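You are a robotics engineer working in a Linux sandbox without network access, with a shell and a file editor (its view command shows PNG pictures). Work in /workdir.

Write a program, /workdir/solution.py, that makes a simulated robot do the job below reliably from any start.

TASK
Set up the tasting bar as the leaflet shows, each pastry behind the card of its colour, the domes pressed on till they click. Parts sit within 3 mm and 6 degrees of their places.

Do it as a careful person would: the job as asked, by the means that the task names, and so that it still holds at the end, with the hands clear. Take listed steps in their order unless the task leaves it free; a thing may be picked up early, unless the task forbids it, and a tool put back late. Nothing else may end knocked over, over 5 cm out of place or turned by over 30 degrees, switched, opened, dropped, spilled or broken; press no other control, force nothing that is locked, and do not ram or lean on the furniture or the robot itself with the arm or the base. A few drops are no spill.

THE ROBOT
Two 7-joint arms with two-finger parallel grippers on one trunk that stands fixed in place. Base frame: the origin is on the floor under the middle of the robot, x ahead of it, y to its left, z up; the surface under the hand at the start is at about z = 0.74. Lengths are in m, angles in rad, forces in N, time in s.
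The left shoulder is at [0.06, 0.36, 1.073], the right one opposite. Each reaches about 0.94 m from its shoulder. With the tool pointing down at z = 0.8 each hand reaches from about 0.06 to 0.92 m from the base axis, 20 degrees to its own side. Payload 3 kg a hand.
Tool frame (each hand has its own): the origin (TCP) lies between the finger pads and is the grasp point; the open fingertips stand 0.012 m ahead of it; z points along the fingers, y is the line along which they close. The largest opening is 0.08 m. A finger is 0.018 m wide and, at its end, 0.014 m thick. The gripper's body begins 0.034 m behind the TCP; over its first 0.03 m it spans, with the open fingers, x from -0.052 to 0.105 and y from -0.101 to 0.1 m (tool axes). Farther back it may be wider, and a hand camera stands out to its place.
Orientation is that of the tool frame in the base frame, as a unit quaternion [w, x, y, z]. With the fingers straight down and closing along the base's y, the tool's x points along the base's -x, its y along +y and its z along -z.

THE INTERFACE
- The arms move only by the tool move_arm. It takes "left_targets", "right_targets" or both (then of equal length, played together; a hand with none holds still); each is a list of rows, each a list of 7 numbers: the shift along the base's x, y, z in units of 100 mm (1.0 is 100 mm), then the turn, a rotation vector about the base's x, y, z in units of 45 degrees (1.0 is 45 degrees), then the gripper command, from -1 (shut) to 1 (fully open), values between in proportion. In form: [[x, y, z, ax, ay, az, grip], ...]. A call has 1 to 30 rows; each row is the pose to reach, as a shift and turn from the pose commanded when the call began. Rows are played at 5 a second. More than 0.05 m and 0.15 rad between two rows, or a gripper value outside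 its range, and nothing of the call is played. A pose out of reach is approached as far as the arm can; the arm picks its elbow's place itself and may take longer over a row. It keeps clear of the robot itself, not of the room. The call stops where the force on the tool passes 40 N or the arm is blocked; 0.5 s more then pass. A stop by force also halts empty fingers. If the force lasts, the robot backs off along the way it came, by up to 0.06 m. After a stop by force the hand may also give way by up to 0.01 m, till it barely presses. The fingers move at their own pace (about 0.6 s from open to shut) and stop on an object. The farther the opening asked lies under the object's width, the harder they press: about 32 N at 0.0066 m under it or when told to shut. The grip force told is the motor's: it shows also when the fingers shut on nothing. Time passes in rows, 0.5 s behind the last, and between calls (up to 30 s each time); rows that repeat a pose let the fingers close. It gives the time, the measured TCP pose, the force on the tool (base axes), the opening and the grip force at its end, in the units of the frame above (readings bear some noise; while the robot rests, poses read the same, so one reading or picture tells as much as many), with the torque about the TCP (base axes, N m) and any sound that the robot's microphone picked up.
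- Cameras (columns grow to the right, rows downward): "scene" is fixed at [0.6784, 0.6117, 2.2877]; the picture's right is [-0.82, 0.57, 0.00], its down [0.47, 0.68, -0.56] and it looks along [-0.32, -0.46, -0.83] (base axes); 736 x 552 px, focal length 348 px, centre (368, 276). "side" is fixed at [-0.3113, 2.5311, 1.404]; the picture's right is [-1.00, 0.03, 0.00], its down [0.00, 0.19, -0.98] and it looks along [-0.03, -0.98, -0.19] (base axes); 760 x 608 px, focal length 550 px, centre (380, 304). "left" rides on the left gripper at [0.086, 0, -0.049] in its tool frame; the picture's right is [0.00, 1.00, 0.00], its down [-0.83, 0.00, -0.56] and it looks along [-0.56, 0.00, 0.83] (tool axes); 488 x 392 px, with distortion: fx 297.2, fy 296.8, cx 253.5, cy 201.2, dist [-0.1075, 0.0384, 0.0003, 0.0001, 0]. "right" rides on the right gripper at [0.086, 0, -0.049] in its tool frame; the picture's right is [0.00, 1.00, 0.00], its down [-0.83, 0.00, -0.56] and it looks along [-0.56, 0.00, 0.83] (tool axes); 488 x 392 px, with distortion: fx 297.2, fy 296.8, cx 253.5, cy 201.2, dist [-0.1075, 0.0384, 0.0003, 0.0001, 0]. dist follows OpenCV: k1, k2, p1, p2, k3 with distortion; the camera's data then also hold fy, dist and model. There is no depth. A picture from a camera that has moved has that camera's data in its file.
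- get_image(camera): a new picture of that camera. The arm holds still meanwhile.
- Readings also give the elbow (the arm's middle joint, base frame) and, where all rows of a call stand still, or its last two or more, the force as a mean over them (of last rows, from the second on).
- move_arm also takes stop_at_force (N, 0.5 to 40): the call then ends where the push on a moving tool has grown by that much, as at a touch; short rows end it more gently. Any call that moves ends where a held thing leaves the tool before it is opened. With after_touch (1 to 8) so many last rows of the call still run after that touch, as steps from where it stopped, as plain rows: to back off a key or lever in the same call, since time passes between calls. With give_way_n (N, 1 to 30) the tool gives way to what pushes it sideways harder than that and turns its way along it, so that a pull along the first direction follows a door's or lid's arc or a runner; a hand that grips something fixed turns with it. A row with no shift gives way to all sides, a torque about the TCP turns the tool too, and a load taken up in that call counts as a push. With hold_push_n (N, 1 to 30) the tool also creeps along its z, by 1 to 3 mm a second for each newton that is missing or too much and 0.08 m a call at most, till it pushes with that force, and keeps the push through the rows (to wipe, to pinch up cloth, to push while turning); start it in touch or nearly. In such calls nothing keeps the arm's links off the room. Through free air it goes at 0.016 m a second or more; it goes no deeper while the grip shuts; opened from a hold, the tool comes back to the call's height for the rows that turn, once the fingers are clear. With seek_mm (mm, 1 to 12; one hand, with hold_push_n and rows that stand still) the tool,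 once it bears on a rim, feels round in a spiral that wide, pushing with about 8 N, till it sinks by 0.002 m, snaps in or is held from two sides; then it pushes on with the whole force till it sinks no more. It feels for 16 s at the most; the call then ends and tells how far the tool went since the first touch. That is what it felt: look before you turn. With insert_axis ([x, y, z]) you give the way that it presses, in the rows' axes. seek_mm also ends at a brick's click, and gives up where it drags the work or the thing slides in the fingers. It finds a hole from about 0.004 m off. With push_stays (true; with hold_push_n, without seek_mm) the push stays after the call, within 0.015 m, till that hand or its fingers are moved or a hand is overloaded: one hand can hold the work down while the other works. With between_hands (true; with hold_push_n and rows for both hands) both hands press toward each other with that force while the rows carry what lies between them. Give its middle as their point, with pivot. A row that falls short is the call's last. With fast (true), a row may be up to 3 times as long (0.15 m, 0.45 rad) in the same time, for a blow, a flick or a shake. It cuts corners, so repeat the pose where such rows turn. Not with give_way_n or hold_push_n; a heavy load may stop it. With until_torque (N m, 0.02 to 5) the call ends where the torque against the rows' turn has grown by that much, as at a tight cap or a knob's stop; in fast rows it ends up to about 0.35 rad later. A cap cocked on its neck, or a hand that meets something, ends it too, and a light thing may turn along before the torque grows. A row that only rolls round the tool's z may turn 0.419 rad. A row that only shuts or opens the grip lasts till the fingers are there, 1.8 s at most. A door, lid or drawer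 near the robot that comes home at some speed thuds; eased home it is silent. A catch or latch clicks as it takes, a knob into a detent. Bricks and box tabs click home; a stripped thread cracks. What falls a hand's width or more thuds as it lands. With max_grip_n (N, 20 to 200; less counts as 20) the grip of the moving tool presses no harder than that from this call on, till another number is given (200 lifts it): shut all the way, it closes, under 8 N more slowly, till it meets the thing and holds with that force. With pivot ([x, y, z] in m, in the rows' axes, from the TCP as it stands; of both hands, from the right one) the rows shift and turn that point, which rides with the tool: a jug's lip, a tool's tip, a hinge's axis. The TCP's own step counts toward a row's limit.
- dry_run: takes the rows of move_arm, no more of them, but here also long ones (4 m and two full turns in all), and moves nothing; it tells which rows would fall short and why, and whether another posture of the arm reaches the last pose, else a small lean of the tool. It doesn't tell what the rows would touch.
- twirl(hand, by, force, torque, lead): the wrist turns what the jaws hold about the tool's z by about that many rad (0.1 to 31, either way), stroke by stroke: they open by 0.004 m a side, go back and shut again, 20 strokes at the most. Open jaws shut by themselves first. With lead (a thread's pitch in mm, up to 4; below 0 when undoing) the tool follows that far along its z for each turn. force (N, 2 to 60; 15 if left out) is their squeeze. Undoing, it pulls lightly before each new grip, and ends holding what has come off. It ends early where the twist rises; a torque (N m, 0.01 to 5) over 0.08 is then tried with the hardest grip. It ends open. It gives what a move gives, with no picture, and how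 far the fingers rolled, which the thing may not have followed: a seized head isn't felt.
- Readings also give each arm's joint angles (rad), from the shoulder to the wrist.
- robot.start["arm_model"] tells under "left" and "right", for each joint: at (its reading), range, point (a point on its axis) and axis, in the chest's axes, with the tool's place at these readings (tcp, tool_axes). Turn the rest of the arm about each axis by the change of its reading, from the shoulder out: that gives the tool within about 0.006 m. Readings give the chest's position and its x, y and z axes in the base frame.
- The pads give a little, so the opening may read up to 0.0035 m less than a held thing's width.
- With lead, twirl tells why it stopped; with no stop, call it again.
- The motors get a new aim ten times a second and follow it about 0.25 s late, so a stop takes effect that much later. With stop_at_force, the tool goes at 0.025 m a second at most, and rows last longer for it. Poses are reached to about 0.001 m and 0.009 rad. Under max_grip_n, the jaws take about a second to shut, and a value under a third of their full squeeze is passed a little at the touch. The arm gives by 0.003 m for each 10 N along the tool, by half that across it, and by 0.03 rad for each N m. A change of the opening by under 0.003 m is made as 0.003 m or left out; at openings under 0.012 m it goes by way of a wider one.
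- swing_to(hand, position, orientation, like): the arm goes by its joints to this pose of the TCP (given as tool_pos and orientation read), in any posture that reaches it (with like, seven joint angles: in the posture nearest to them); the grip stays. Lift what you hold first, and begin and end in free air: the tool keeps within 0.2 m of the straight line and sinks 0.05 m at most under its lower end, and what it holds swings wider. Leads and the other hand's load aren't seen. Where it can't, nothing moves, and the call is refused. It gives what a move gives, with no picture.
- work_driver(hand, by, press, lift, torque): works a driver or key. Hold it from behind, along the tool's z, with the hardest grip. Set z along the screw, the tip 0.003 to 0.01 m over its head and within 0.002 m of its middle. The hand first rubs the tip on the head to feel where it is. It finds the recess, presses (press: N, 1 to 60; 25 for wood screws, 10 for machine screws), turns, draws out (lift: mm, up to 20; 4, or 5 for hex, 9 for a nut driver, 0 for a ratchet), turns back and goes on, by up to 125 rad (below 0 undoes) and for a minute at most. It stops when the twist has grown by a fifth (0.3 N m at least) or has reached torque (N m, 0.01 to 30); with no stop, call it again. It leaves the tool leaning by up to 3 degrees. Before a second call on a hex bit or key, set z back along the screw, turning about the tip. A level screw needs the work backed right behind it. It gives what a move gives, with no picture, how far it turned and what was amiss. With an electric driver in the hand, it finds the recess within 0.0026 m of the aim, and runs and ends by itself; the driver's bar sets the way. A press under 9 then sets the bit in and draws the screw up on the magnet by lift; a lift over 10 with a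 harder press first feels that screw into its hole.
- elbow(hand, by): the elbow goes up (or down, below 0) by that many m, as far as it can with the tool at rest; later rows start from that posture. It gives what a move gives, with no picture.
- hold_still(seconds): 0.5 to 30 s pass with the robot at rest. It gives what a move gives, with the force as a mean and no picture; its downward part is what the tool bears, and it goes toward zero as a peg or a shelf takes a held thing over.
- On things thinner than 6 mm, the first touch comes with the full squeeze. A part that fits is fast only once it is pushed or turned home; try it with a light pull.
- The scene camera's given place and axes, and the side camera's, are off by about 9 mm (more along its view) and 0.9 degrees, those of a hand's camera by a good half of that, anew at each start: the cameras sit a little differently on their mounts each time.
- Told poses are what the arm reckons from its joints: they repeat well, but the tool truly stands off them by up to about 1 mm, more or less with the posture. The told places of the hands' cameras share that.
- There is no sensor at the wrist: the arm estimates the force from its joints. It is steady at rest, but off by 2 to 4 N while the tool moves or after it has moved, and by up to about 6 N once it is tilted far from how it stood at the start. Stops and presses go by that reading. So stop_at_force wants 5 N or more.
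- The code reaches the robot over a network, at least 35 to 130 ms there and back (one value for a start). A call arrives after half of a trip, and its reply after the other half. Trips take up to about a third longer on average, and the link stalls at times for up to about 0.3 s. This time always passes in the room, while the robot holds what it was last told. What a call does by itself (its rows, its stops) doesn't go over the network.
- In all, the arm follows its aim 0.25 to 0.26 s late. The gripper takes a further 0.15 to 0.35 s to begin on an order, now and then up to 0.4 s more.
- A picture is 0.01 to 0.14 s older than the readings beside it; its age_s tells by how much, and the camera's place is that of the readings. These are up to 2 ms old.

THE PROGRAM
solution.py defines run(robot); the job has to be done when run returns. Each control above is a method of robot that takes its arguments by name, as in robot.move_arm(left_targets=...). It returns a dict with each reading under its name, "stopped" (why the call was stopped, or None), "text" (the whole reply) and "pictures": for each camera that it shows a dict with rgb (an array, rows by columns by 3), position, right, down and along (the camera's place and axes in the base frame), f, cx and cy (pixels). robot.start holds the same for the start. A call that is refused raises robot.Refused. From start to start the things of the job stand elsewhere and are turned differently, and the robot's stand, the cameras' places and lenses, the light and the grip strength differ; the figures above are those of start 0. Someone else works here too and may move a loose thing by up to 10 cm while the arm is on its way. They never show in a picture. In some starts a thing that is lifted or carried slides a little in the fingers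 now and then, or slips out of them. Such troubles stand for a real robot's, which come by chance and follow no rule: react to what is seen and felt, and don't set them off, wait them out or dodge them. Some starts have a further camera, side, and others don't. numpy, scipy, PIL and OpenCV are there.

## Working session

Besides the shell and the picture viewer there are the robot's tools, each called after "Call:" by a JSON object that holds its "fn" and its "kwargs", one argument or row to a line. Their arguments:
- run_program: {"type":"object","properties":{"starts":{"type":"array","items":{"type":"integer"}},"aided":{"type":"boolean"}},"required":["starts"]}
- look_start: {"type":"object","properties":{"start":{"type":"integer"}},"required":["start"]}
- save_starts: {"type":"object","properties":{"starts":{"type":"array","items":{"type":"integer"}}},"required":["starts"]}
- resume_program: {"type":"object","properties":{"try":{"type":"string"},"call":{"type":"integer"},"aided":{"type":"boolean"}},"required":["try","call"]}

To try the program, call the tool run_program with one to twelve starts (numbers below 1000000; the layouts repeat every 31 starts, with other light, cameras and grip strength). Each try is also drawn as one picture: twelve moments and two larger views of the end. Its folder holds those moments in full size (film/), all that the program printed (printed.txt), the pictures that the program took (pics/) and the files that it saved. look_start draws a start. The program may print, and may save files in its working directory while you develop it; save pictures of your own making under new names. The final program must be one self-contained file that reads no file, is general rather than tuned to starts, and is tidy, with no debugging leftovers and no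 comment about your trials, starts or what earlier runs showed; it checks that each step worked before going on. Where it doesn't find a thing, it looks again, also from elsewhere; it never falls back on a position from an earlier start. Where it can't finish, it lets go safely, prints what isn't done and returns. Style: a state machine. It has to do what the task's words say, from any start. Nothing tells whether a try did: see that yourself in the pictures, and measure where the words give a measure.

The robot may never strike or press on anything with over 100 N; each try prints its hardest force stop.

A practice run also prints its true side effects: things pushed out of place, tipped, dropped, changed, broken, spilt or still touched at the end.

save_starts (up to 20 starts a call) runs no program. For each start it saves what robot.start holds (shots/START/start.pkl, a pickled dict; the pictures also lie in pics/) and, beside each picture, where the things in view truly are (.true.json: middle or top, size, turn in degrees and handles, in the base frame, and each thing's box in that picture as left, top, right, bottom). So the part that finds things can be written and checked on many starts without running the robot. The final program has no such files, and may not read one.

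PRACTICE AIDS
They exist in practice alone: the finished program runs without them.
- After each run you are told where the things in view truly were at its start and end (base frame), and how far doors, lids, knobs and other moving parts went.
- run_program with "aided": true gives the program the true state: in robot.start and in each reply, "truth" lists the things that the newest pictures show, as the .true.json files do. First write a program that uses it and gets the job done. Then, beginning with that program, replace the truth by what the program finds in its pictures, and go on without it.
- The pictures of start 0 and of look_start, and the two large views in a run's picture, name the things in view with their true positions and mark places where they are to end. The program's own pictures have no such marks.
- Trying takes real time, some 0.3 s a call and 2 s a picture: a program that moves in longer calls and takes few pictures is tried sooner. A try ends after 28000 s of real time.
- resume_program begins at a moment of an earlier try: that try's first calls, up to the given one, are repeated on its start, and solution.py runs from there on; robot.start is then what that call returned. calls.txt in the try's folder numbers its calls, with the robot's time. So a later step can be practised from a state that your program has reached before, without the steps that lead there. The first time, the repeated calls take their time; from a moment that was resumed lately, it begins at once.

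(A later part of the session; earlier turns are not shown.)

```bash
cd /workdir; python3 - <<'E'
import json,glob,pickle,numpy as np
from scipy.spatial.transform import Rotation as R
names=set()
for s in range(31):
    th={}
    for f in glob.glob(f'shots/{s}/pics/*.true.json'):
        for t in json.load(open(f))['things']:
            th[(t['name'],tuple(t['centre']))]=t; names.add((t['name'],tuple(t['size'])))
    def g(n): return [t for k,t in th.items() if n in k[0]]
    def f(t): return '(%.2f %.2f %d)'%(t['centre'][0],t['centre'][1],t['yaw'])
    b=g('board')[0]
    print(s,'z%.3f'%b['foot_top_z'][0],'B',f(b),'S',f(g('tasting sign')[0]),'R',*[f(t) for t in g('rod')],'cy',f(g('yellow flav')[0]),'py',f(g('yellow bak')[0]),'pp',f(g('purple bak')[0]),'cups',*['(%.2f %.2f)'%tuple(t['centre'][:2]) for t in g('cup')])
print(names)
for s in range(0,31,2):
    d=pickle.load(open(f'shots/{s}/start.pkl','rb'))
    o=[s]
    for h in ('left','right'):
        q=d[h+'_orientation']; Rm=R.from_quat([*q[1:],q[0]]).as_matrix(); p=d['pictures'][h]
        o+=[np.round(Rm.T@(p['position']-d[h+'_tool_pos']),3),np.round(Rm.T@p['along'],2),p['f'],p['rgb'].shape[:2]]
    print(*o,d['chest position'],d['arm_model']['left']['point'][0])
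E
```

```text
0 z0.740 B (0.65 0.05 -90) S (0.44 0.22 -84) R (0.78 0.08 82) (0.77 0.01 82) cy (0.78 -0.33 -97) py (0.82 0.41 91) pp (0.82 0.23 91) cups (0.70 0.50) (0.57 0.46) (0.62 0.37) (0.42 0.44)
1 z0.740 B (0.62 0.05 -90) S (0.39 0.03 148) R (0.79 0.16 80) (0.78 0.10 80) cy (0.79 -0.29 -87) py (0.88 0.29 91) pp (0.89 0.11 91) cups (0.47 0.20) (0.62 0.48) (0.47 0.43) (0.47 0.30)
2 z0.740 B (0.62 -0.02 -90) S (0.51 0.05 -96) R (0.78 0.05 84) (0.77 -0.02 84) cy (0.79 -0.39 -89) py (0.82 0.34 91) pp (0.82 0.17 91) cups (0.47 0.23) (0.63 0.28) (0.62 0.45) (0.42 0.35)
3 z0.740 B (0.60 0.02 -87) S (0.40 -0.01 -81) R (0.76 0.04 104) (0.77 -0.03 104) cy (0.78 -0.40 -90) py (0.74 0.31 88) pp (0.74 0.13 88) cups (0.50 0.34) (0.44 0.20) (0.60 0.30) (0.88 0.07)
4 z0.740 B (0.61 0.04 94) S (0.49 -0.07 -92) R (0.76 0.11 108) (0.78 0.04 108) cy (0.79 -0.31 -89) py (0.84 0.38 91) pp (0.85 0.20 91) cups (0.57 0.44) (0.56 0.34) (0.46 0.27) (0.73 0.41)
5 z0.740 B (0.62 0.05 -93) S (0.36 0.27 169) R (0.75 0.16 83) (0.74 0.09 83) cy (0.78 -0.31 -86) py (0.86 0.27 104) pp (0.91 0.10 104) cups (0.53 0.38) (0.41 0.36) (0.44 0.14) (0.66 0.34)
6 z0.740 B (0.63 -0.04 -92) S (0.38 -0.09 -155) R (0.77 0.01 90) (0.77 -0.06 90) cy (0.75 -0.39 -90) py (0.83 0.28 87) pp (0.82 0.10 87) cups (0.73 0.40) (0.47 0.30) (0.38 0.03) (0.66 0.30)
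7 z0.740 B (0.63 0.05 -89) S (0.52 0.02 -91) R (0.75 0.11 95) (0.75 0.04 95) cy (0.78 -0.29 -87) py (0.89 0.37 63) pp (0.81 0.21 63) cups (0.36 0.31) (0.58 0.37) (0.45 0.04) (0.40 0.22)
8 z0.740 B (0.65 -0.11 -90) S (0.40 -0.26 -77) R (0.77 -0.06 101) (0.78 -0.13 101) cy (0.79 -0.47 -89) py (0.78 0.23 90) pp (0.78 0.05 90) cups (0.54 0.23) (0.86 0.29) (0.67 0.22) (0.58 0.14)
9 z0.740 B (0.63 -0.10 -88) S (0.44 -0.13 90) R (0.76 -0.06 108) (0.78 -0.12 108) cy (0.78 -0.45 -88) py (0.77 0.22 87) pp (0.76 0.04 87) cups (0.92 0.23) (0.45 0.04) (0.67 0.20) (0.54 0.26)
10 z0.740 B (0.57 -0.01 -97) S (0.36 0.01 -109) R (0.78 0.06 90) (0.78 -0.01 90) cy (0.72 -0.32 -89) py (0.75 0.33 91) pp (0.75 0.15 91) cups (0.81 0.46) (0.87 0.24) (0.48 0.36) (0.63 0.42)
11 z0.740 B (0.61 -0.01 -93) S (0.35 -0.14 -70) R (0.79 -0.00 89) (0.79 -0.07 89) cy (0.78 -0.40 -90) py (0.83 0.28 88) pp (0.82 0.10 88) cups (0.47 0.05) (0.61 0.36) (0.49 0.31) (0.76 0.36)
12 z0.740 B (0.67 0.07 -94) S (0.56 0.10 -90) R (0.84 0.18 74) (0.82 0.11 74) cy (0.85 -0.27 -90) py (0.84 0.47 83) pp (0.82 0.29 83) cups (0.59 0.37) (0.42 0.47) (0.59 0.47) (0.69 0.46)
13 z0.740 B (0.65 -0.17 -89) S (0.36 -0.17 25) R (0.80 -0.10 88) (0.80 -0.17 88) cy (0.78 -0.55 -92) py (0.80 0.18 92) pp (0.81 -0.00 92) cups (0.82 0.28) (0.69 0.15) (0.55 0.12) (0.52 0.29)
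14 z0.740 B (0.64 0.15 -91) S (0.51 0.15 -104) R (0.78 0.17 90) (0.78 0.10 90) cy (0.78 -0.23 -89) py (0.80 0.48 85) pp (0.79 0.30 85) cups (0.65 0.48) (0.37 0.22) (0.81 0.60)
15 z0.740 B (0.64 -0.03 -91) S (0.45 0.03 38) R (0.79 0.01 73) (0.77 -0.06 73) cy (0.78 -0.40 -90) py (0.81 0.31 90) pp (0.81 0.13 90) cups (0.52 0.21) (0.50 0.33) (0.60 0.28) (0.71 0.39)
16 z0.740 B (0.69 0.01 -91) S (0.48 -0.05 39) R (0.83 0.05 82) (0.82 -0.02 82) cy (0.86 -0.37 -88) py (0.82 0.33 101) pp (0.85 0.15 101) cups (0.55 0.28) (0.56 0.40) (0.67 0.30) (0.71 0.45)
17 z0.740 B (0.60 0.04 -94) S (0.43 0.14 -101) R (0.77 0.11 97) (0.78 0.04 97) cy (0.79 -0.29 -83) py (0.84 0.39 86) pp (0.82 0.20 86) cups (0.49 0.32) (0.65 0.50) (0.72 0.33) (0.52 0.42)
18 z0.740 B (0.68 -0.12 -94) S (0.42 -0.11 -125) R (0.83 -0.06 79) (0.82 -0.13 79) cy (0.83 -0.46 -86) py (0.83 0.22 91) pp (0.83 0.04 91) cups (0.60 0.16) (0.48 0.25) (0.64 0.42) (0.58 0.24)
19 z0.740 B (0.61 0.19 -91) S (0.50 0.16 -89) R (0.74 0.20 105) (0.76 0.13 105) cy (0.78 -0.20 -90) py (0.77 0.48 85) pp (0.75 0.30 85) cups (0.66 0.45) (0.89 0.33) (0.37 0.55) (0.38 0.26)
20 z0.740 B (0.63 0.03 -91) S (0.41 0.05 -39) R (0.81 0.07 100) (0.82 0.01 100) cy (0.78 -0.36 -88) py (0.77 0.34 91) pp (0.77 0.16 91) cups (0.39 0.36) (0.39 0.18) (0.90 0.27) (0.60 0.40)
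21 z0.740 B (0.69 0.01 -91) S (0.56 0.24 -90) R (0.87 0.12 83) (0.86 0.05 83) cy (0.83 -0.30 -90) py (0.85 0.40 91) pp (0.85 0.22 91) cups (0.48 0.11) (0.65 0.38) (0.46 0.28) (0.65 0.53)
22 z0.740 B (0.69 -0.11 -91) S (0.45 -0.17 22) R (0.83 -0.10 89) (0.83 -0.17 89) cy (0.83 -0.50 -90) py (0.83 0.18 101) pp (0.87 0.01 101) cups (0.69 0.17) (0.74 0.35) (0.49 -0.03) (0.50 0.10)
23 z0.740 B (0.61 0.10 -93) S (0.46 0.02 88) R (0.81 0.10 84) (0.80 0.03 84) cy (0.79 -0.31 -88) py (0.76 0.37 90) pp (0.76 0.19 90) cups (0.38 0.20) (0.64 0.44) (0.86 0.37) (0.90 0.09)
24 z0.740 B (0.61 0.01 -91) S (0.50 0.02 -90) R (0.80 -0.00 93) (0.81 -0.07 93) cy (0.73 -0.34 -94) py (0.83 0.36 75) pp (0.78 0.19 75) cups (0.42 -0.03) (0.51 0.31) (0.61 0.28) (0.56 0.49)
25 z0.740 B (0.63 -0.01 -88) S (0.43 -0.14 107) R (0.78 0.02 82) (0.77 -0.05 82) cy (0.78 -0.39 -89) py (0.80 0.31 90) pp (0.80 0.13 90) cups (0.47 0.13) (0.69 0.28) (0.85 0.01) (0.63 0.39)
26 z0.740 B (0.64 0.04 -91) S (0.51 0.02 -73) R (0.79 0.08 84) (0.78 0.01 84) cy (0.77 -0.33 -87) py (0.92 0.29 78) pp (0.88 0.12 78) cups (0.41 0.16) (0.56 0.49) (0.61 0.36) (0.52 0.35)
27 z0.740 B (0.62 0.15 -90) S (0.44 -0.15 164) R (0.74 0.20 98) (0.75 0.14 98) cy (0.76 -0.22 -95) py (0.85 0.48 84) pp (0.84 0.30 84) cups (0.45 0.23) (0.46 0.38) (0.70 0.47) (0.63 0.67)
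28 z0.740 B (0.62 0.09 -94) S (0.37 0.19 112) R (0.78 0.20 104) (0.79 0.14 104) cy (0.77 -0.33 -92) py (0.92 0.30 84) pp (0.90 0.12 84) cups (0.74 0.35) (0.57 0.39) (0.37 0.45) (0.82 0.42)
29 z0.740 B (0.63 -0.14 -87) S (0.46 0.02 -64) R (0.78 -0.04 90) (0.78 -0.12 90) cy (0.77 -0.45 -92) py (0.84 0.22 82) pp (0.81 0.04 82) cups (0.40 0.19) (0.71 0.38) (0.67 0.17) (0.67 0.29)
30 z0.740 B (0.62 -0.07 -84) S (0.39 0.03 78) R (0.78 0.01 94) (0.78 -0.07 94) cy (0.77 -0.40 -94) py (0.82 0.28 82) pp (0.80 0.10 82) cups (0.48 0.10) (0.55 0.28) (0.54 0.42) (0.69 0.31)
{('brown bakpia pastry', (0.04, 0.04, 0.024)), ('tasting sign', (0.24, 0.018, 0.045)), ('toothpick pot', (0.034, 0.034, 0.064)), ('sign rod', (0.016, 0.016, 0.131)), ('green bakpia pastry', (0.04, 0.04, 0.024)), ('green flavour card', (0.05, 0.003, 0.036)), ('brown flavour card', (0.05, 0.003, 0.036)), ('yellow flavour card', (0.05, 0.003, 0.036)), ('purple bakpia pastry', (0.04, 0.04, 0.024)), ('tasting board', (0.4, 0.145, 0.03)), ('yellow bakpia pastry', (0.04, 0.04, 0.024)), ('sample cup', (0.052, 0.052, 0.02)), ('purple flavour card', (0.05, 0.003, 0.036))}
0 [ 0.086  0.001 -0.049] [-0.56 -0.    0.83] 297.2 (392, 488) [ 0.087  0.001 -0.049] [-0.56 -0.    0.83] 297.2 (392, 488) [-0.0001, 0.0, 1.0731] [0.06, 0.36, 0.0]
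2 [ 0.086  0.001 -0.049] [-0.56 -0.    0.83] 297.2 (392, 488) [ 0.087  0.001 -0.049] [-0.56  0.    0.83] 297.2 (392, 488) [0.0001, -0.0001, 1.0729] [0.06, 0.36, 0.0]
4 [ 0.086  0.001 -0.049] [-0.56  0.    0.83] 297.2 (392, 488) [ 0.087  0.001 -0.049] [-0.56 -0.    0.83] 297.2 (392, 488) [0.0001, -0.0, 1.073] [0.06, 0.36, 0.0]
6 [ 0.086  0.001 -0.049] [-0.56  0.    0.83] 297.2 (392, 488) [ 0.087  0.001 -0.049] [-0.56 -0.    0.83] 297.2 (392, 488) [0.0001, -0.0001, 1.073] [0.06, 0.36, 0.0]
8 [ 0.086  0.001 -0.049] [-0.56  0.    0.83] 297.2 (392, 488) [ 0.087  0.001 -0.049] [-0.56 -0.    0.83] 297.2 (392, 488) [0.0002, 0.0, 1.073] [0.06, 0.36, 0.0]
10 [ 0.086  0.001 -0.049] [-0.56 -0.    0.83] 297.2 (392, 488) [ 0.087  0.001 -0.049] [-0.56 -0.    0.83] 297.2 (392, 488) [0.0001, 0.0001, 1.073] [0.06, 0.36, 0.0]
12 [ 0.086  0.001 -0.048] [-0.56 -0.    0.83] 297.2 (392, 488) [ 0.087  0.001 -0.05 ] [-0.56 -0.    0.83] 297.2 (392, 488) [-0.0, -0.0002, 1.073] [0.06, 0.36, 0.0]
14 [ 0.085  0.001 -0.048] [-0.56 -0.    0.83] 297.2 (392, 488) [ 0.087  0.001 -0.049] [-0.56 -0.    0.83] 297.2 (392, 488) [-0.0001, 0.0001, 1.0731] [0.06, 0.36, 0.0]
16 [ 0.086  0.001 -0.049] [-0.56  0.    0.83] 297.2 (392, 488) [ 0.087  0.001 -0.049] [-0.56 -0.    0.83] 297.2 (392, 488) [0.0, -0.0001, 1.073] [0.06, 0.36, 0.0]
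18 [ 0.086  0.001 -0.049] [-0.56 -0.    0.83] 297.2 (392, 488) [ 0.087  0.001 -0.049] [-0.56 -0.    0.83] 297.2 (392, 488) [0.0001, -0.0001, 1.0731] [0.06, 0.36, 0.0]
20 [ 0.086  0.001 -0.049] [-0.56 -0.    0.83] 297.2 (392, 488) [ 0.087  0.001 -0.049] [-0.56 -0.    0.83] 297.2 (392, 488) [0.0, -0.0001, 1.0731] [0.06, 0.36, 0.0]
22 [ 0.086  0.001 -0.049] [-0.56  0.    0.83] 297.2 (392, 488) [ 0.087  0.001 -0.049] [-0.56  0.    0.83] 297.2 (392, 488) [-0.0001, 0.0001, 1.073] [0.06, 0.36, 0.0]
24 [ 0.086  0.001 -0.049] [-0.56 -0.    0.83] 297.2 (392, 488) [ 0.087  0.001 -0.049] [-0.56  0.    0.83] 297.2 (392, 488) [-0.0002, -0.0001, 1.0729] [0.06, 0.36, 0.0]
26 [ 0.086  0.001 -0.049] [-0.56 -0.    0.83] 297.2 (392, 488) [ 0.087  0.001 -0.049] [-0.56 -0.    0.83] 297.2 (392, 488) [-0.0001, -0.0001, 1.0729] [0.06, 0.36, 0.0]
28 [ 0.086  0.001 -0.049] [-0.56 -0.    0.83] 297.2 (392, 488) [ 0.087  0.001 -0.049] [-0.56 -0.    0.83] 297.2 (392, 488) [0.0001, 0.0001, 1.0731] [0.06, 0.36, 0.0]
30 [ 0.085  0.001 -0.049] [-0.56  0.    0.83] 297.2 (392, 488) [ 0.087  0.001 -0.049] [-0.56  0.    0.83] 297.2 (392, 488) [0.0001, 0.0, 1.073] [0.06, 0.36, 0.0]
```

```bash
cd /workdir; mkdir -p dev; cat > dev/base.py <<'E'
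import numpy as np, cv2, math, pickle
from scipy.spatial.transform import Rotation as Rot
DOWN=np.array([[-1.,0,0],[0,1,0],[0,0,-1]])
def rz(a): return Rot.from_euler('z',a,degrees=True).as_matrix()
def ry(a): return Rot.from_euler('y',a,degrees=True).as_matrix()
def rx(a): return Rot.from_euler('x',a,degrees=True).as_matrix()
def qmat(q): return Rot.from_quat([q[1],q[2],q[3],q[0]]).as_matrix()
class Bot:
    def __init__(s,robot):
        s.r=robot; s.last=robot.start; s.grip={h:robot.start[h+'_grip_width']/0.04-1 for h in('left','right')}; s.n=0
        s.grip={h:float(np.clip(g,-1,1)) for h,g in s.grip.items()}
    def pose(s,h): return np.array(s.last[h+'_tool_pos']),qmat(s.last[h+'_orientation'])
    def go(s,h,p=None,R=None,w=None,step=0.04,hold=1,**kw):
        p0,R0=s.pose(h)
        p=p0 if p is None else np.array(p,float); R=R0 if R is None else R
        if w is not None: s.grip[h]=float(np.clip(w/0.04-1,-1,1))
        rv=Rot.from_matrix(R@R0.T).as_rotvec(); d=p-p0
        n=max(1,int(np.ceil(max(np.linalg.norm(d)/step,np.linalg.norm(rv)/0.14))))
        n=min(n,30-hold)
        rows=[[*(d*min(i,n)/n*10),*(rv*min(i,n)/n/(np.pi/4)),s.grip[h]] for i in range(1,n+1+hold)]
        rows=[[float(x) for x in r] for r in rows]
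        s.last=s.r.move_arm(**{h+'_targets':rows},**kw)
        return s.last
    def pic(s,c,name=None):
        r=s.r.get_image(camera=c); p=r['pictures'][c]
        if 'left_tool_pos' in r: s.last=r
        s.n+=1
        d=dict(pic=p,read={k:v for k,v in s.last.items() if k not in('pictures',)},truth=r.get('truth'))
        pickle.dump(d,open(f'v_{name or s.n}.pkl','wb'))
        return p
E
cat dev/base.py > solution.py; cat >> solution.py <<'E'
def run(robot):
    b=Bot(robot)
    print(robot.start.get('truth'))
    r=b.go('right',[0.72,-0.2,1.12],ry(-15)@DOWN); print(r['text'],r.keys())
    b.pic('right','a')
    r=b.go('right',[0.80,-0.2,1.03],ry(-15)@DOWN); print(r['text'])
    b.pic('right','b')
    for i,(x,y,z) in enumerate([(0.84,-0.14,0.99),(0.84,-0.26,0.99),(0.80,-0.26,0.92),(0.80,-0.14,0.94)]):
        r=b.go('right',[x,y,z],ry(-15)@DOWN); print(r['stopped'],r['right_tool_pos'])
        b.pic('right','c%d'%i)
    r=robot.get_image(camera='right'); print(r.keys(), r['text'])
    print(robot.dry_run(right_targets=[[3,0,0,0,0,0,1]]))
E
```

```text
(no output)
```

Call:
{"fn": "run_program", "kwargs": {
  "starts": [0],
  "aided": true
}}

```text
start 0: the program ran to its end; ended at 10 s after 14 calls; force stops 0; side effects: none; picture: runs/003_start0/film.png
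truly, at the start (base frame, m): tasting board middle [0.648, 0.052, 0.755], turned -90.0 degrees; sample cup middle [0.699, 0.501, 0.75], turned 54.0 degrees; green bakpia pastry middle [0.82, 0.29, 0.756], turned 91.0 degrees; green flavour card middle [0.804, -0.166, 0.768], turned -97.0 degrees; sample cup middle [0.568, 0.457, 0.75], turned -9.0 degrees; yellow bakpia pastry middle [0.818, 0.41, 0.756], turned 91.0 degrees; yellow flavour card middle [0.784, -0.325, 0.768], turned -97.0 degrees; sample cup middle [0.623, 0.37, 0.75], turned 118.0 degrees; purple bakpia pastry middle [0.821, 0.23, 0.756], turned 91.0 degrees; purple flavour card middle [0.814, -0.087, 0.768], turned -97.0 degrees; sample cup middle [0.417, 0.438, 0.75], turned 79.0 degrees; brown bakpia pastry middle [0.819, 0.35, 0.756], turned 91.0 degrees; brown flavour card middle [0.794, -0.246, 0.768], turned -97.0 degrees; sign rod middle [0.776, 0.082, 0.813], turned 82.0 degrees; sign rod middle [0.766, 0.013, 0.813], turned 82.0 degrees; tasting sign middle [0.442, 0.218, 0.762], turned -84.0 degrees
truly, at the end (base frame, m): tasting board middle [0.648, 0.052, 0.755], turned -90.0 degrees; sample cup middle [0.699, 0.501, 0.75], turned 54.0 degrees; green bakpia pastry middle [0.82, 0.29, 0.756], turned 91.0 degrees; green flavour card middle [0.804, -0.166, 0.768], turned -97.0 degrees; sample cup middle [0.568, 0.457, 0.75], turned -9.0 degrees; yellow bakpia pastry middle [0.818, 0.41, 0.756], turned 91.0 degrees; yellow flavour card middle [0.784, -0.325, 0.768], turned -97.0 degrees; sample cup middle [0.623, 0.37, 0.75], turned 118.0 degrees; purple bakpia pastry middle [0.821, 0.23, 0.756], turned 91.0 degrees; purple flavour card middle [0.814, -0.087, 0.768], turned -97.0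 degrees; sample cup middle [0.417, 0.438, 0.75], turned 79.0 degrees; brown bakpia pastry middle [0.819, 0.35, 0.756], turned 91.0 degrees; brown flavour card middle [0.794, -0.246, 0.768], turned -97.0 degrees; sign rod middle [0.776, 0.082, 0.813], turned 82.0 degrees; sign rod middle [0.766, 0.013, 0.813], turned 82.0 degrees; tasting sign middle [0.442, 0.218, 0.762], turned -84.0 degrees
rom here)', 'right hand would fall short': 'row 1 (row 1: the arm is stretched; short by 0.214 m and 0.0 rad; no clear posture reaches the last pose from here)', 'truth': [{'name': 'tasting board', 'centre': [0.648, 0.052, 0.755], 'size': [0.4, 0.145, 0.03], 'yaw': -90.0, 'tilt': 0, 'foot_top_z': [0.74, 0.77]}, {'name': 'sample cup', 'centre': [0.699, 0.501, 0.75], 'size': [0.052, 0.052, 0.02], 'yaw': 54.0, 'tilt': 0, 'foot_top_z': [0.74, 0.76]}, {'name': 'green bakpia pastry', 'centre': [0.82, 0.29, 0.756], 'size': [0.04, 0.04, 0.024], 'yaw': 91.0, 'tilt': 0, 'foot_top_z': [0.744, 0.768]}, {'name': 'green flavour card', 'centre': [0.804, -0.166, 0.768], 'size': [0.05, 0.003, 0.036], 'yaw': -97.0, 'tilt': 0, 'foot_top_z': [0.75, 0.786]}, {'name': 'sample cup', 'centre': [0.568, 0.457, 0.75], 'size': [0.052, 0.052, 0.02], 'yaw': -9.0, 'tilt': 0, 'foot_top_z': [0.74, 0.76]}, {'name': 'yellow bakpia pastry', 'centre': [0.818, 0.41, 0.756], 'size': [0.04, 0.04, 0.024], 'yaw': 91.0, 'tilt': 0, 'foot_top_z': [0.744, 0.768]}, {'name': 'yellow flavour card', 'centre': [0.784, -0.325, 0.768], 'size': [0.05, 0.003, 0.036], 'yaw': -97.0, 'tilt': 0, 'foot_top_z': [0.75, 0.786]}, {'name': 'sample cup', 'centre': [0.623, 0.37, 0.75], 'size': [0.052, 0.052, 0.02], 'yaw': 118.0, 'tilt': 0, 'foot_top_z': [0.74, 0.76]}, {'name': 'purple bakpia pastry', 'centre': [0.821, 0.23, 0.756], 'size': [0.04,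 0.04, 0.024], 'yaw': 91.0, 'tilt': 0, 'foot_top_z': [0.744, 0.768]}, {'name': 'purple flavour card', 'centre': [0.814, -0.087, 0.768], 'size': [0.05, 0.003, 0.036], 'yaw': -97.0, 'tilt': 0, 'foot_top_z': [0.75, 0.786]}, {'name': 'sample cup', 'centre': [0.417, 0.438, 0.75], 'size': [0.052, 0.052, 0.02], 'yaw': 79.0, 'tilt': 0, 'foot_top_z': [0.74, 0.76]}, {'name': 'brown bakpia pastry', 'centre': [0.819, 0.35, 0.756], 'size': [0.04, 0.04, 0.024], 'yaw': 91.0, 'tilt': 0, 'foot_top_z': [0.744, 0.768]}, {'name': 'brown flavour card', 'centre': [0.794, -0.246, 0.768], 'size': [0.05, 0.003, 0.036], 'yaw': -97.0, 'tilt': 0, 'foot_top_z': [0.75, 0.786]}, {'name': 'sign rod', 'centre': [0.776, 0.082, 0.813], 'size': [0.016, 0.016, 0.131], 'yaw': 82.0, 'tilt': 0, 'foot_top_z': [0.748, 0.879]}, {'name': 'sign rod', 'centre': [0.766, 0.013, 0.813], 'size': [0.016, 0.016, 0.131], 'yaw': 82.0, 'tilt': 0, 'foot_top_z': [0.748, 0.879]}, {'name': 'tasting sign', 'centre': [0.442, 0.218, 0.762], 'size': [0.24, 0.018, 0.045], 'yaw': -84.0, 'tilt': 0, 'foot_top_z': [0.74, 0.785]}], 'pictures': {}}
```

```bash
cd /workdir; ls runs/003_start0 runs/003_start0/*/; cut -c1-400 runs/003_start0/printed.txt | head -90; cat runs/003_start0/calls.txt | cut -c1-200; python3 - <<'E'
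import pickle,cv2,numpy as np
ims=[]
for n in ['a','b','c0','c1','c2','c3']:
    d=pickle.load(open(f'runs/003_start0/v_{n}.pkl','rb'))
    ims.append(cv2.resize(d['pic']['rgb'][::-1,::-1,::-1],None,fx=1.5,fy=1.5,interpolation=cv2.INTER_CUBIC))
cv2.imwrite('tmp/a.png',np.vstack([np.hstack(ims[i:i+2]) for i in (0,2,4)]))
E
```

```text
runs/003_start0:
calls.txt
film
film.png
pics
printed.txt
solution.py
v_a.pkl
v_b.pkl
v_c0.pkl
v_c1.pkl
v_c2.pkl
v_c3.pkl

runs/003_start0/film/:
00_0s.png
01_0s.png
02_5s.png
03_5s.png
04_5s.png
05_5s.png
06_10s.png
07_10s.png
08_10s.png
09_10s.png
10_10s.png
11_10s.png

runs/003_start0/pics/:
000_left.json
000_left.png
000_right.json
000_right.png
000_scene.json
000_scene.png
000_side.json
000_side.png
002_right.json
002_right.png
004_right.json
004_right.png
007_right.json
007_right.png
009_right.json
009_right.png
011_right.json
011_right.png
013_right.json
013_right.png
014_right.json
014_right.png
[{'name': 'tasting board', 'centre': [0.648, 0.052, 0.755], 'size': [0.4, 0.145, 0.03], 'yaw': -90.0, 'tilt': 0, 'foot_top_z': [0.74, 0.77]}, {'name': 'sample cup', 'centre': [0.699, 0.501, 0.75], 'size': [0.052, 0.052, 0.02], 'yaw': 54.0, 'tilt': 0, 'foot_top_z': [0.74, 0.76]}, {'name': 'green bakpia pastry', 'centre': [0.82, 0.29, 0.756], 'size': [0.04, 0.04, 0.024], 'yaw': 91.0, 'tilt': 0, 'foo
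t: 1.9
left_tool_pos: [0.6057, 0.2887, 1.0626]
left_orientation: [0.0, 0.0, 1.0, 0.0]
left_ft_force: [-1.1, 0.0, 0.2]
left_moment: [0.02, -0.02, 0.09]
left_grip_width: 0.08
left_grasp_force: 0.0
left_joint angles: [0.059, 0.016, 0.072, 2.072, -0.002, 1.054, 0.131]
left_elbow: [0.1473, 0.349, 1.3879]
right_tool_pos: [0.7197, -0.2001, 1.12]
right_orientation: [0.128, 0.001, 0.992, -0.001]
right_ft_force: [-1.3, 0.1, 1.0]
right_moment: [0.15, 0.0, -0.04]
right_grip_width: 0.08
right_grasp_force: 0.1
right_joint angles: [0.145, 0.241, 0.119, 1.702, -0.117, 0.956, 0.314]
right_elbow: [0.2121, -0.3282, 1.36]
right joints allow a turn about the tool's z of: [1.745, -4.014]
chest position: [-0.0001, 0.0, 1.0731]
chest axes: [[1.0, 0.0001, 0.0], [-0.0001, 1.0, 0.0], [0.0, 0.0, 1.0]] dict_keys(['stopped', 'text', 't', 'left_tool_pos', 'left_orientation', 'left_ft_force', 'left_moment', 'left_grip_width', 'left_grasp_force', 'left_joint angles', 'left_elbow', 'right_tool_pos', 'right_orientation', 'right_ft_force', 'right_moment', 'right_grip_width', 'right_grasp_force', 'right_joint angles', 'right_elbow', 
t: 3.6
left_tool_pos: [0.6058, 0.2883, 1.0626]
left_orientation: [0.0, 0.0, 1.0, 0.0]
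left_ft_force: [-0.2, -0.2, -0.6]
left_moment: [0.04, 0.05, 0.03]
left_grip_width: 0.08
left_grasp_force: 0.2
left_joint angles: [0.059, 0.016, 0.072, 2.072, -0.002, 1.054, 0.133]
left_elbow: [0.1473, 0.349, 1.3879]
right_tool_pos: [0.8006, -0.1996, 1.0297]
right_orientation: [0.132, 0.001, 0.991, -0.001]
right_ft_force: [0.9, 0.8, 1.2]
right_moment: [0.0, 0.29, -0.05]
right_grip_width: 0.08
right_grasp_force: 0.0
right_joint angles: [0.148, 0.562, 0.096, 1.452, -0.145, 0.876, 0.304]
right_elbow: [0.2942, -0.3171, 1.2971]
right joints allow a turn about the tool's z of: [1.92, -4.189]
chest position: [-0.0, 0.0, 1.0731]
chest axes: [[1.0, 0.0001, 0.0], [-0.0001, 1.0, 0.0], [0.0, 0.0, 1.0]]
None [0.8394, -0.1401, 0.9901]
None [0.8405, -0.2599, 0.9904]
None [0.7996, -0.2607, 0.9196]
None [0.7997, -0.1399, 0.9401]
dict_keys(['stopped', 'text', 'taken', 'truth', 'pictures']) taken
{'stopped': None, 'text': 'right hand would fall short: row 1 (row 1: the arm is stretched; short by 0.214 m and 0.0 rad; no clear posture reaches the last pose from here)', 'right hand would fall short': 'row 1 (row 1: the arm is stretched; short by 0.214 m and 0.0 rad; no clear posture reaches the last pose from here)', 'truth': [{'name': 'tasting board', 'centre': [0.648, 0.052, 0.755], 'size':
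1 1.9 s move_arm
2 2.0 s get_image
3 3.6 s move_arm
4 3.7 s get_image
5 5.2 s move_arm
6 5.3 s get_image
7 6.9 s move_arm
8 7.0 s get_image
9 8.3 s move_arm
10 8.4 s get_image
11 10.0 s move_arm
12 10.1 s get_image
13 10.2 s get_image
14 10.3 s dry_run
```

View /workdir/tmp/a.png

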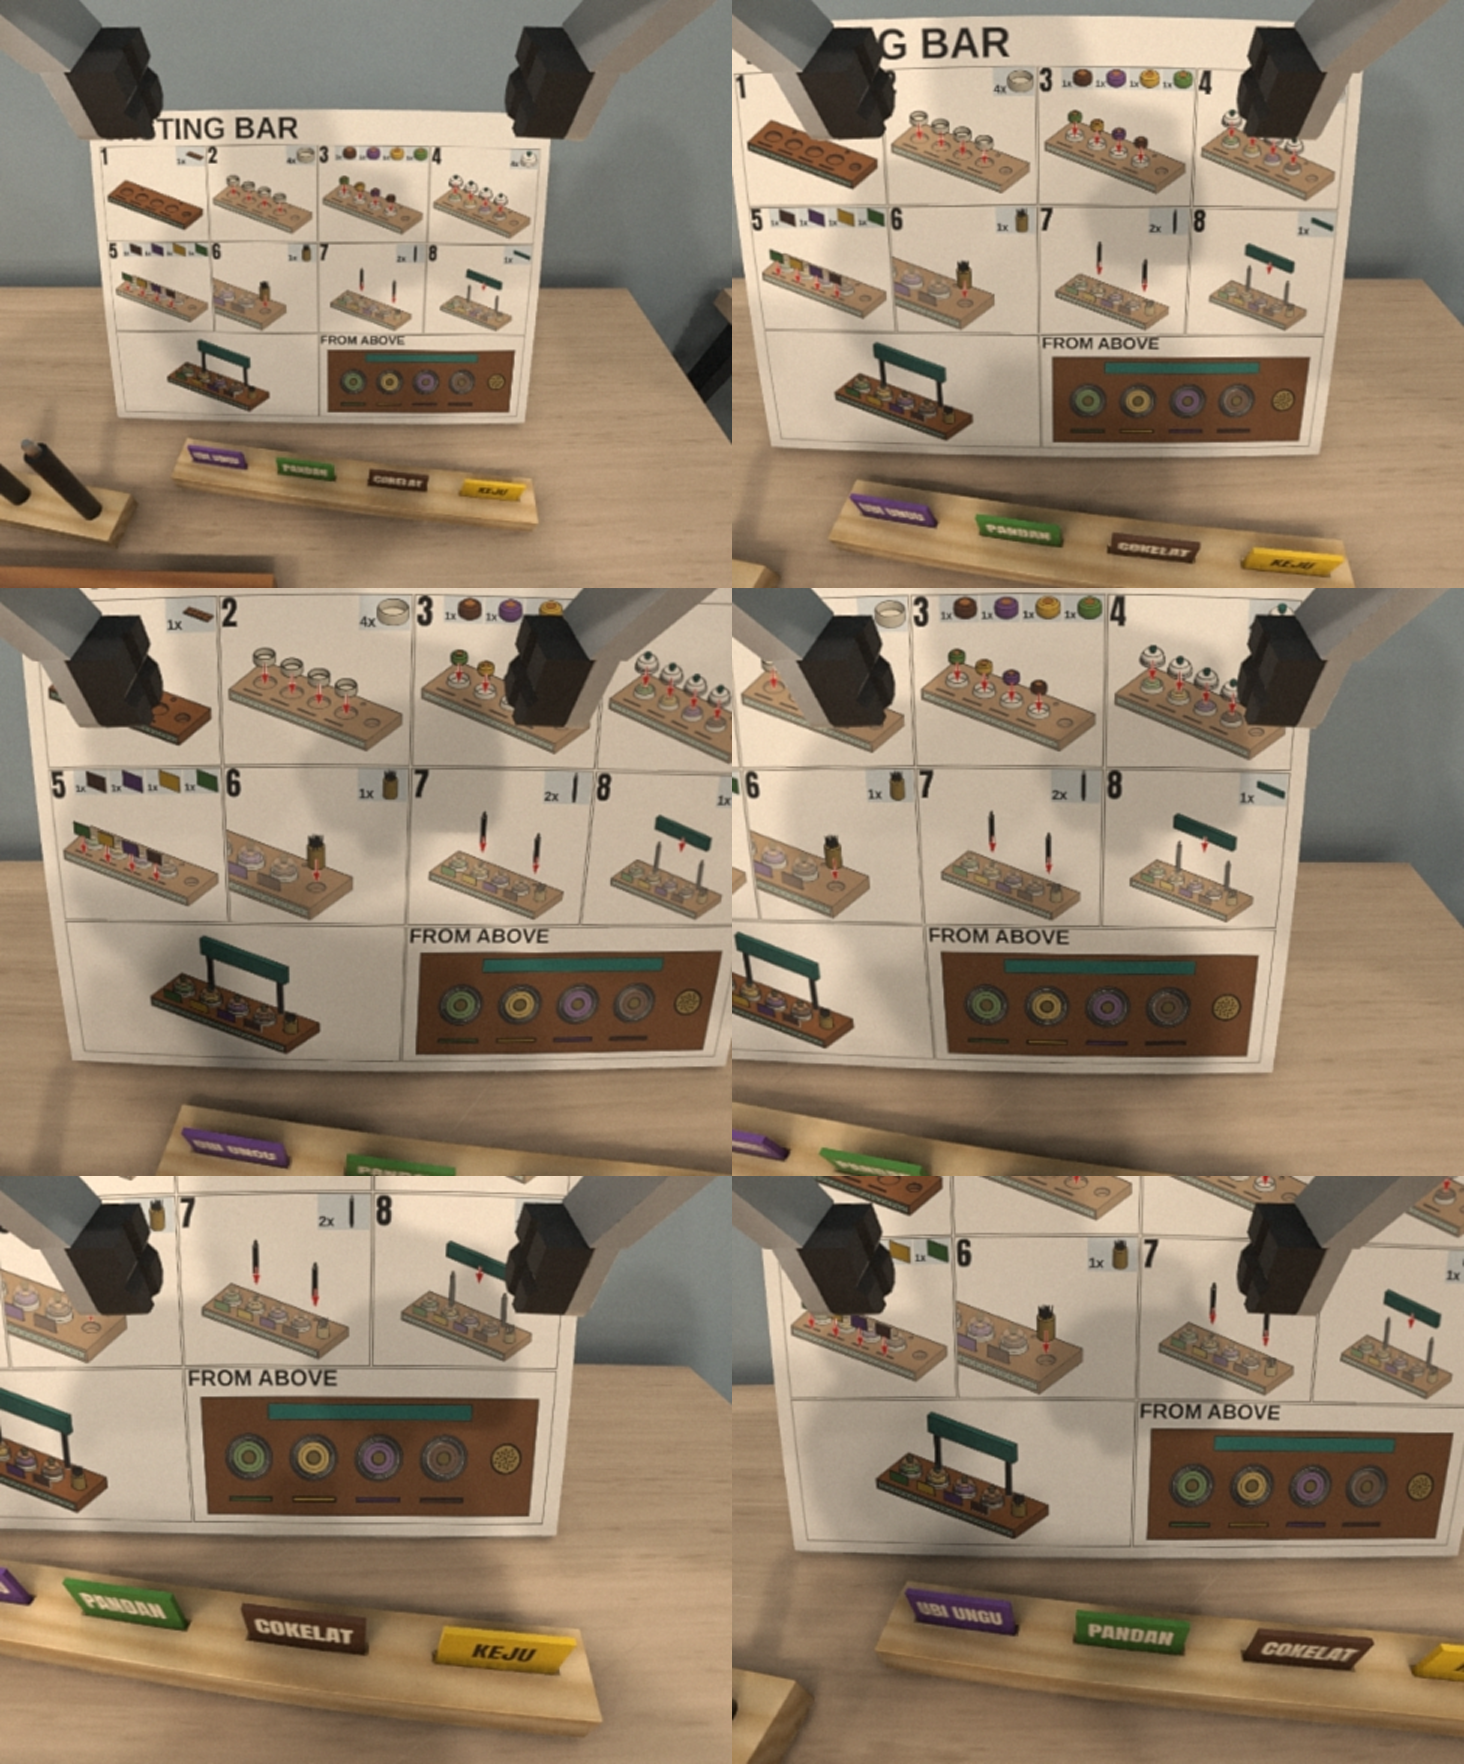

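```bash
cd /workdir
cat dev/base.py > solution.py; cat >> solution.py <<'E'
def look(b,h,T,dist,yaw,tilt,name):
    R=rz(yaw)@ry(tilt)@DOWN
    al=R@np.array([-.563,0,.826]); c=np.array(T)-al*dist+R@np.array([.826,0,.563])*dist*(-0.1)
    p=c-R@np.array([.086,0,-.049])
    p0,_=b.pose(h)
    if p0[2]<0.95 and np.linalg.norm(p[:2]-p0[:2])>0.03: b.go(h,[p0[0],p0[1],0.97],hold=0)
    if p[2]<0.95 and np.linalg.norm(p[:2]-p0[:2])>0.03: b.go(h,[p[0],p[1],0.97],R,hold=0)
    r=b.go(h,p,R,hold=2); print(name,r['stopped'],np.round(p,3),r[h+'_tool_pos'],r[h+'_joint angles'])
    b.pic(h,name)
def run(robot):
    b=Bot(robot)
    b.go('right',[0.45,-0.45,1.08])
    i=0
    for T,d,yaw,tilt in [((.648,.052,.77),.36,0,20),((.648,.052,.77),.33,-50,10),((.648,.052,.77),.33,-100,0),((.648,.052,.77),.33,40,10),((.648,.052,.77),.3,0,-10),
        ((.648,.16,.77),.19,0,20),((.648,.06,.77),.19,0,20),((.648,-.06,.77),.19,0,20),
        ((.623,.37,.75),.16,0,30),((.623,.37,.75),.16,0,-20),((.82,.32,.755),.17,0,0),((.80,.32,.755),.17,0,-25),
        ((.77,.05,.83),.25,0,-25),((.442,.218,.76),.25,0,-10),((.442,.218,.76),.25,-90,20),((.442,.218,.76),.27,-150,-10)]:
        look(b,'left',T,d,yaw,tilt,'L%02d'%i); i+=1
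    b.go('left',[0.5,0.45,1.08],DOWN)
    i=0
    for T,d,yaw,tilt in [((.648,.052,.77),.36,0,20),((.648,.052,.77),.33,50,10),((.648,.052,.77),.33,100,0),((.648,.052,.77),.33,-40,10),((.648,.052,.77),.3,0,-10),
        ((.675,-.22,.76),.17,0,30),((.675,-.22,.76),.17,0,-20),((.58,-.385,.77),.19,0,20),((.58,-.385,.77),.19,0,-25),((.80,-.166,.77),.22,90,0),((.79,-.246,.77),.24,140,0)]:
        look(b,'right',T,d,yaw,tilt,'R%02d'%i); i+=1
    b.go('right',[0.62,-0.1,1.1],rz(90)@DOWN)
    b.pic('side','S0'); b.pic('scene','S1')
    for w in (0.08,0.06,0.04,0.02,0.0):
        r=b.go('right',w=w,hold=5); print(w,r['right_grip_width'],r['right_grasp_force']); b.pic('right','F%d'%(w*100))
E
```

```text
(no output)
```

Call:
{"fn": "run_program", "kwargs": {
  "starts": [0]
}}

```text
start 0: the program ran to its end; ended at 130 s after 99 calls; force stops 0; side effects: none; picture: runs/004_start0/film.png
truly, at the start (base frame, m): tasting board middle [0.648, 0.052, 0.755], turned -90.0 degrees; sample cup middle [0.699, 0.501, 0.75], turned 54.0 degrees; green bakpia pastry middle [0.82, 0.29, 0.756], turned 91.0 degrees; green flavour card middle [0.804, -0.166, 0.768], turned -97.0 degrees; sample cup middle [0.568, 0.457, 0.75], turned -9.0 degrees; yellow bakpia pastry middle [0.818, 0.41, 0.756], turned 91.0 degrees; yellow flavour card middle [0.784, -0.325, 0.768], turned -97.0 degrees; sample cup middle [0.623, 0.37, 0.75], turned 118.0 degrees; purple bakpia pastry middle [0.821, 0.23, 0.756], turned 91.0 degrees; purple flavour card middle [0.814, -0.087, 0.768], turned -97.0 degrees; sample cup middle [0.417, 0.438, 0.75], turned 79.0 degrees; brown bakpia pastry middle [0.819, 0.35, 0.756], turned 91.0 degrees; brown flavour card middle [0.794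, -0.246, 0.768], turned -97.0 degrees; sign rod middle [0.776, 0.082, 0.813], turned 82.0 degrees; sign rod middle [0.766, 0.013, 0.813], turned 82.0 degrees; tasting sign middle [0.442, 0.218, 0.762], turned -84.0 degrees
truly, at the end (base frame, m): tasting board middle [0.648, 0.052, 0.755], turned -90.0 degrees; sample cup middle [0.699, 0.501, 0.75], turned 54.0 degrees; green bakpia pastry middle [0.82, 0.29, 0.756], turned 91.0 degrees; green flavour card middle [0.804, -0.166, 0.768], turned -97.0 degrees; sample cup middle [0.568, 0.457, 0.75], turned -9.0 degrees; yellow bakpia pastry middle [0.818, 0.41, 0.756], turned 91.0 degrees; sample cup middle [0.623, 0.37, 0.75], turned 118.0 degrees; purple bakpia pastry middle [0.821, 0.23, 0.756], turned 91.0 degrees; purple flavour card middle [0.814, -0.087, 0.768], turned -97.0 degrees; sample cup middle [0.417, 0.438, 0.75], turned 79.0 degrees; brown bakpia pastry middle [0.819, 0.35, 0.756], turned 91.0 degrees; brown flavour card middle [0.794, -0.246, 0.768], turned -97.0 degrees; sign rod middle [0.776, 0.082, 0.813], turned 82.0 degrees; sign rod middle [0.766, 0.013, 0.813], turned 82.0 degrees; tasting sign middle [0.442, 0.218, 0.762], turned -84.0 degrees; toothpick pot middle [0.555, -0.395, 0.772], turned 135.0 degrees
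 None [0.553 0.052 0.972] [0.5527, 0.0516, 0.9725] [0.401, 0.161, 0.175, 2.178, -0.194, 0.672, 0.721]
L05 None [0.684 0.16  0.883] [0.6836, 0.1593, 0.8839] [0.197, 0.745, 0.115, 1.414, 0.021, 1.323, 0.29]
L06 None [0.684 0.06  0.883] [0.6844, 0.0603, 0.8839] [0.311, 0.88, 0.148, 1.182, 0.033, 1.405, 0.407]
L07 None [ 0.684 -0.06   0.883] [0.6808, -0.0395, 0.9305] [0.478, 1.23, 0.162, 0.433, 0.031, 1.785, 0.56]
L08 None [0.677 0.37  0.825] [0.6774, 0.3697, 0.825] [-0.049, 0.85, 0.049, 1.386, -0.044, 1.431, 0.012]
L09 None [0.6  0.37 0.84] [0.5997, 0.3702, 0.8393] [-0.045, 0.351, 0.016, 2.468, -0.049, -0.026, 0.019]
L10 None [0.824 0.32  0.856] [0.8246, 0.3203, 0.8562] [0.009, 0.956, 0.065, 1.148, -0.056, 1.04, 0.073]
L11 None [0.761 0.32  0.848] [0.761, 0.32, 0.8485] [0.045, 0.648, 0.002, 1.915, -0.131, 0.143, 0.171]
L12 None [0.667 0.05  0.971] [0.6664, 0.0498, 0.9708] [0.517, 0.368, -0.037, 1.962, -0.429, 0.456, 0.84]
L13 None [0.379 0.218 0.923] [0.3781, 0.2181, 0.923] [0.461, -0.386, -0.052, 2.969, -0.211, 0.414, 0.602]
L14 None [0.442 0.191 0.933] [0.4411, 0.1914, 0.9332] [0.684, -0.072, -0.169, 2.527, -0.405, 0.906, -0.77]
L15 None [0.508 0.256 0.939] [0.5077, 0.2563, 0.9388] [0.675, 0.005, -0.48, 2.414, 0.152, 0.862, -2.532]
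R00 None [0.658 0.052 1.052] [0.6534, 0.0418, 1.052] [0.473, 1.035, 0.227, 0.48, -0.002, 1.923, 0.618]
R01 None [0.629 0.029 1.021] [0.6288, 0.03, 1.022] [0.407, 0.621, 0.291, 1.292, -0.204, 1.422, -0.166]
R02 None [ 0.661 -0.019  1.012] [0.6606, -0.0193, 1.0116] [0.176, 0.529, 0.424, 1.527, -0.236, 1.141, -1.093]
R03 None [0.625 0.071 1.021] [0.6255, 0.0706, 1.0207] [0.527, 0.593, 0.112, 1.344, 0.108, 1.257, 1.281]
R04 None [0.553 0.052 0.972] [0.5537, 0.0516, 0.9733] [0.588, 0.33, 0.136, 1.927, -0.225, 0.768, 0.866]
R05 None [ 0.729 -0.22   0.845] [0.7296, -0.2191, 0.8458] [0.15, 1.136, 0.061, 0.81, 0.037, 1.71, 0.187]
R06 None [ 0.645 -0.22   0.856] [0.6447, -0.2202, 0.8561] [0.295, 0.419, -0.084, 2.248, -0.309, 0.145, 0.518]
R07 None [ 0.616 -0.385  0.883] [0.6161, -0.3855, 0.8834] [0.012, 0.461, -0.056, 1.89, 0.007, 1.143, -0.049]
R08 None [ 0.525 -0.385  0.875] [0.5251, -0.3847, 0.8751] [0.033, 0.173, 0.14, 2.534, 1.583, -0.096, -1.44]
R09 None [ 0.8   -0.186  0.915] [0.8005, -0.1863, 0.9163] [0.187, 0.852, 0.065, 1.18, -0.049, 1.115, -1.318]
R10 None [ 0.812 -0.265  0.933] [0.8125, -0.265, 0.9331] [-0.005, 0.829, 0.199, 1.19, -0.159, 1.133, -2.243]
0.08 0.08 0.1
0.06 0.0601 0.1
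0.04 0.0402 0.0
0.02 0.0199 0.0
0.0 0.0 25.2
```

```bash
cd /workdir; cat > dev/sheet.py <<'E'
import sys,pickle,cv2,numpy as np,os
def load(run,n): return pickle.load(open(f'/workdir/runs/{run}/v_{n}.pkl','rb'))
def sheet(ims,out,cols=3,scale=1.0,labels=None):
    o=[]
    for i,im in enumerate(ims):
        im=cv2.resize(np.ascontiguousarray(im),None,fx=scale,fy=scale,interpolation=cv2.INTER_CUBIC if scale>=1 else cv2.INTER_AREA)
        if labels: cv2.putText(im,str(labels[i]),(4,18),0,0.6,(0,0,255),2)
        o.append(im)
    H=max(i.shape[0] for i in o); W=max(i.shape[1] for i in o)
    o=[cv2.copyMakeBorder(i,0,H-i.shape[0],0,W-i.shape[1],0) for i in o]
    while len(o)%cols: o.append(np.zeros_like(o[0]))
    cv2.imwrite(out,np.vstack([np.hstack(o[i:i+cols]) for i in range(0,len(o),cols)]))
if __name__=='__main__':
    run=sys.argv[1]; cols=int(sys.argv[2]); sc=float(sys.argv[3]); ns=sys.argv[4:]
    sheet([load(run,n)['pic']['rgb'][:,:,::-1] for n in ns],'/workdir/tmp/a.png',cols,sc,ns)
E
python3 dev/sheet.py 004_start0 3 1.1 L00 L05 L08 L09 L10 L11 L12 L13 L14 L15 R05 R06; cp tmp/a.png tmp/b.png;  python3 dev/sheet.py 004_start0 3 1.1 R07 R08 R09 R10 F2 F0
```

```text
(no output)
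```

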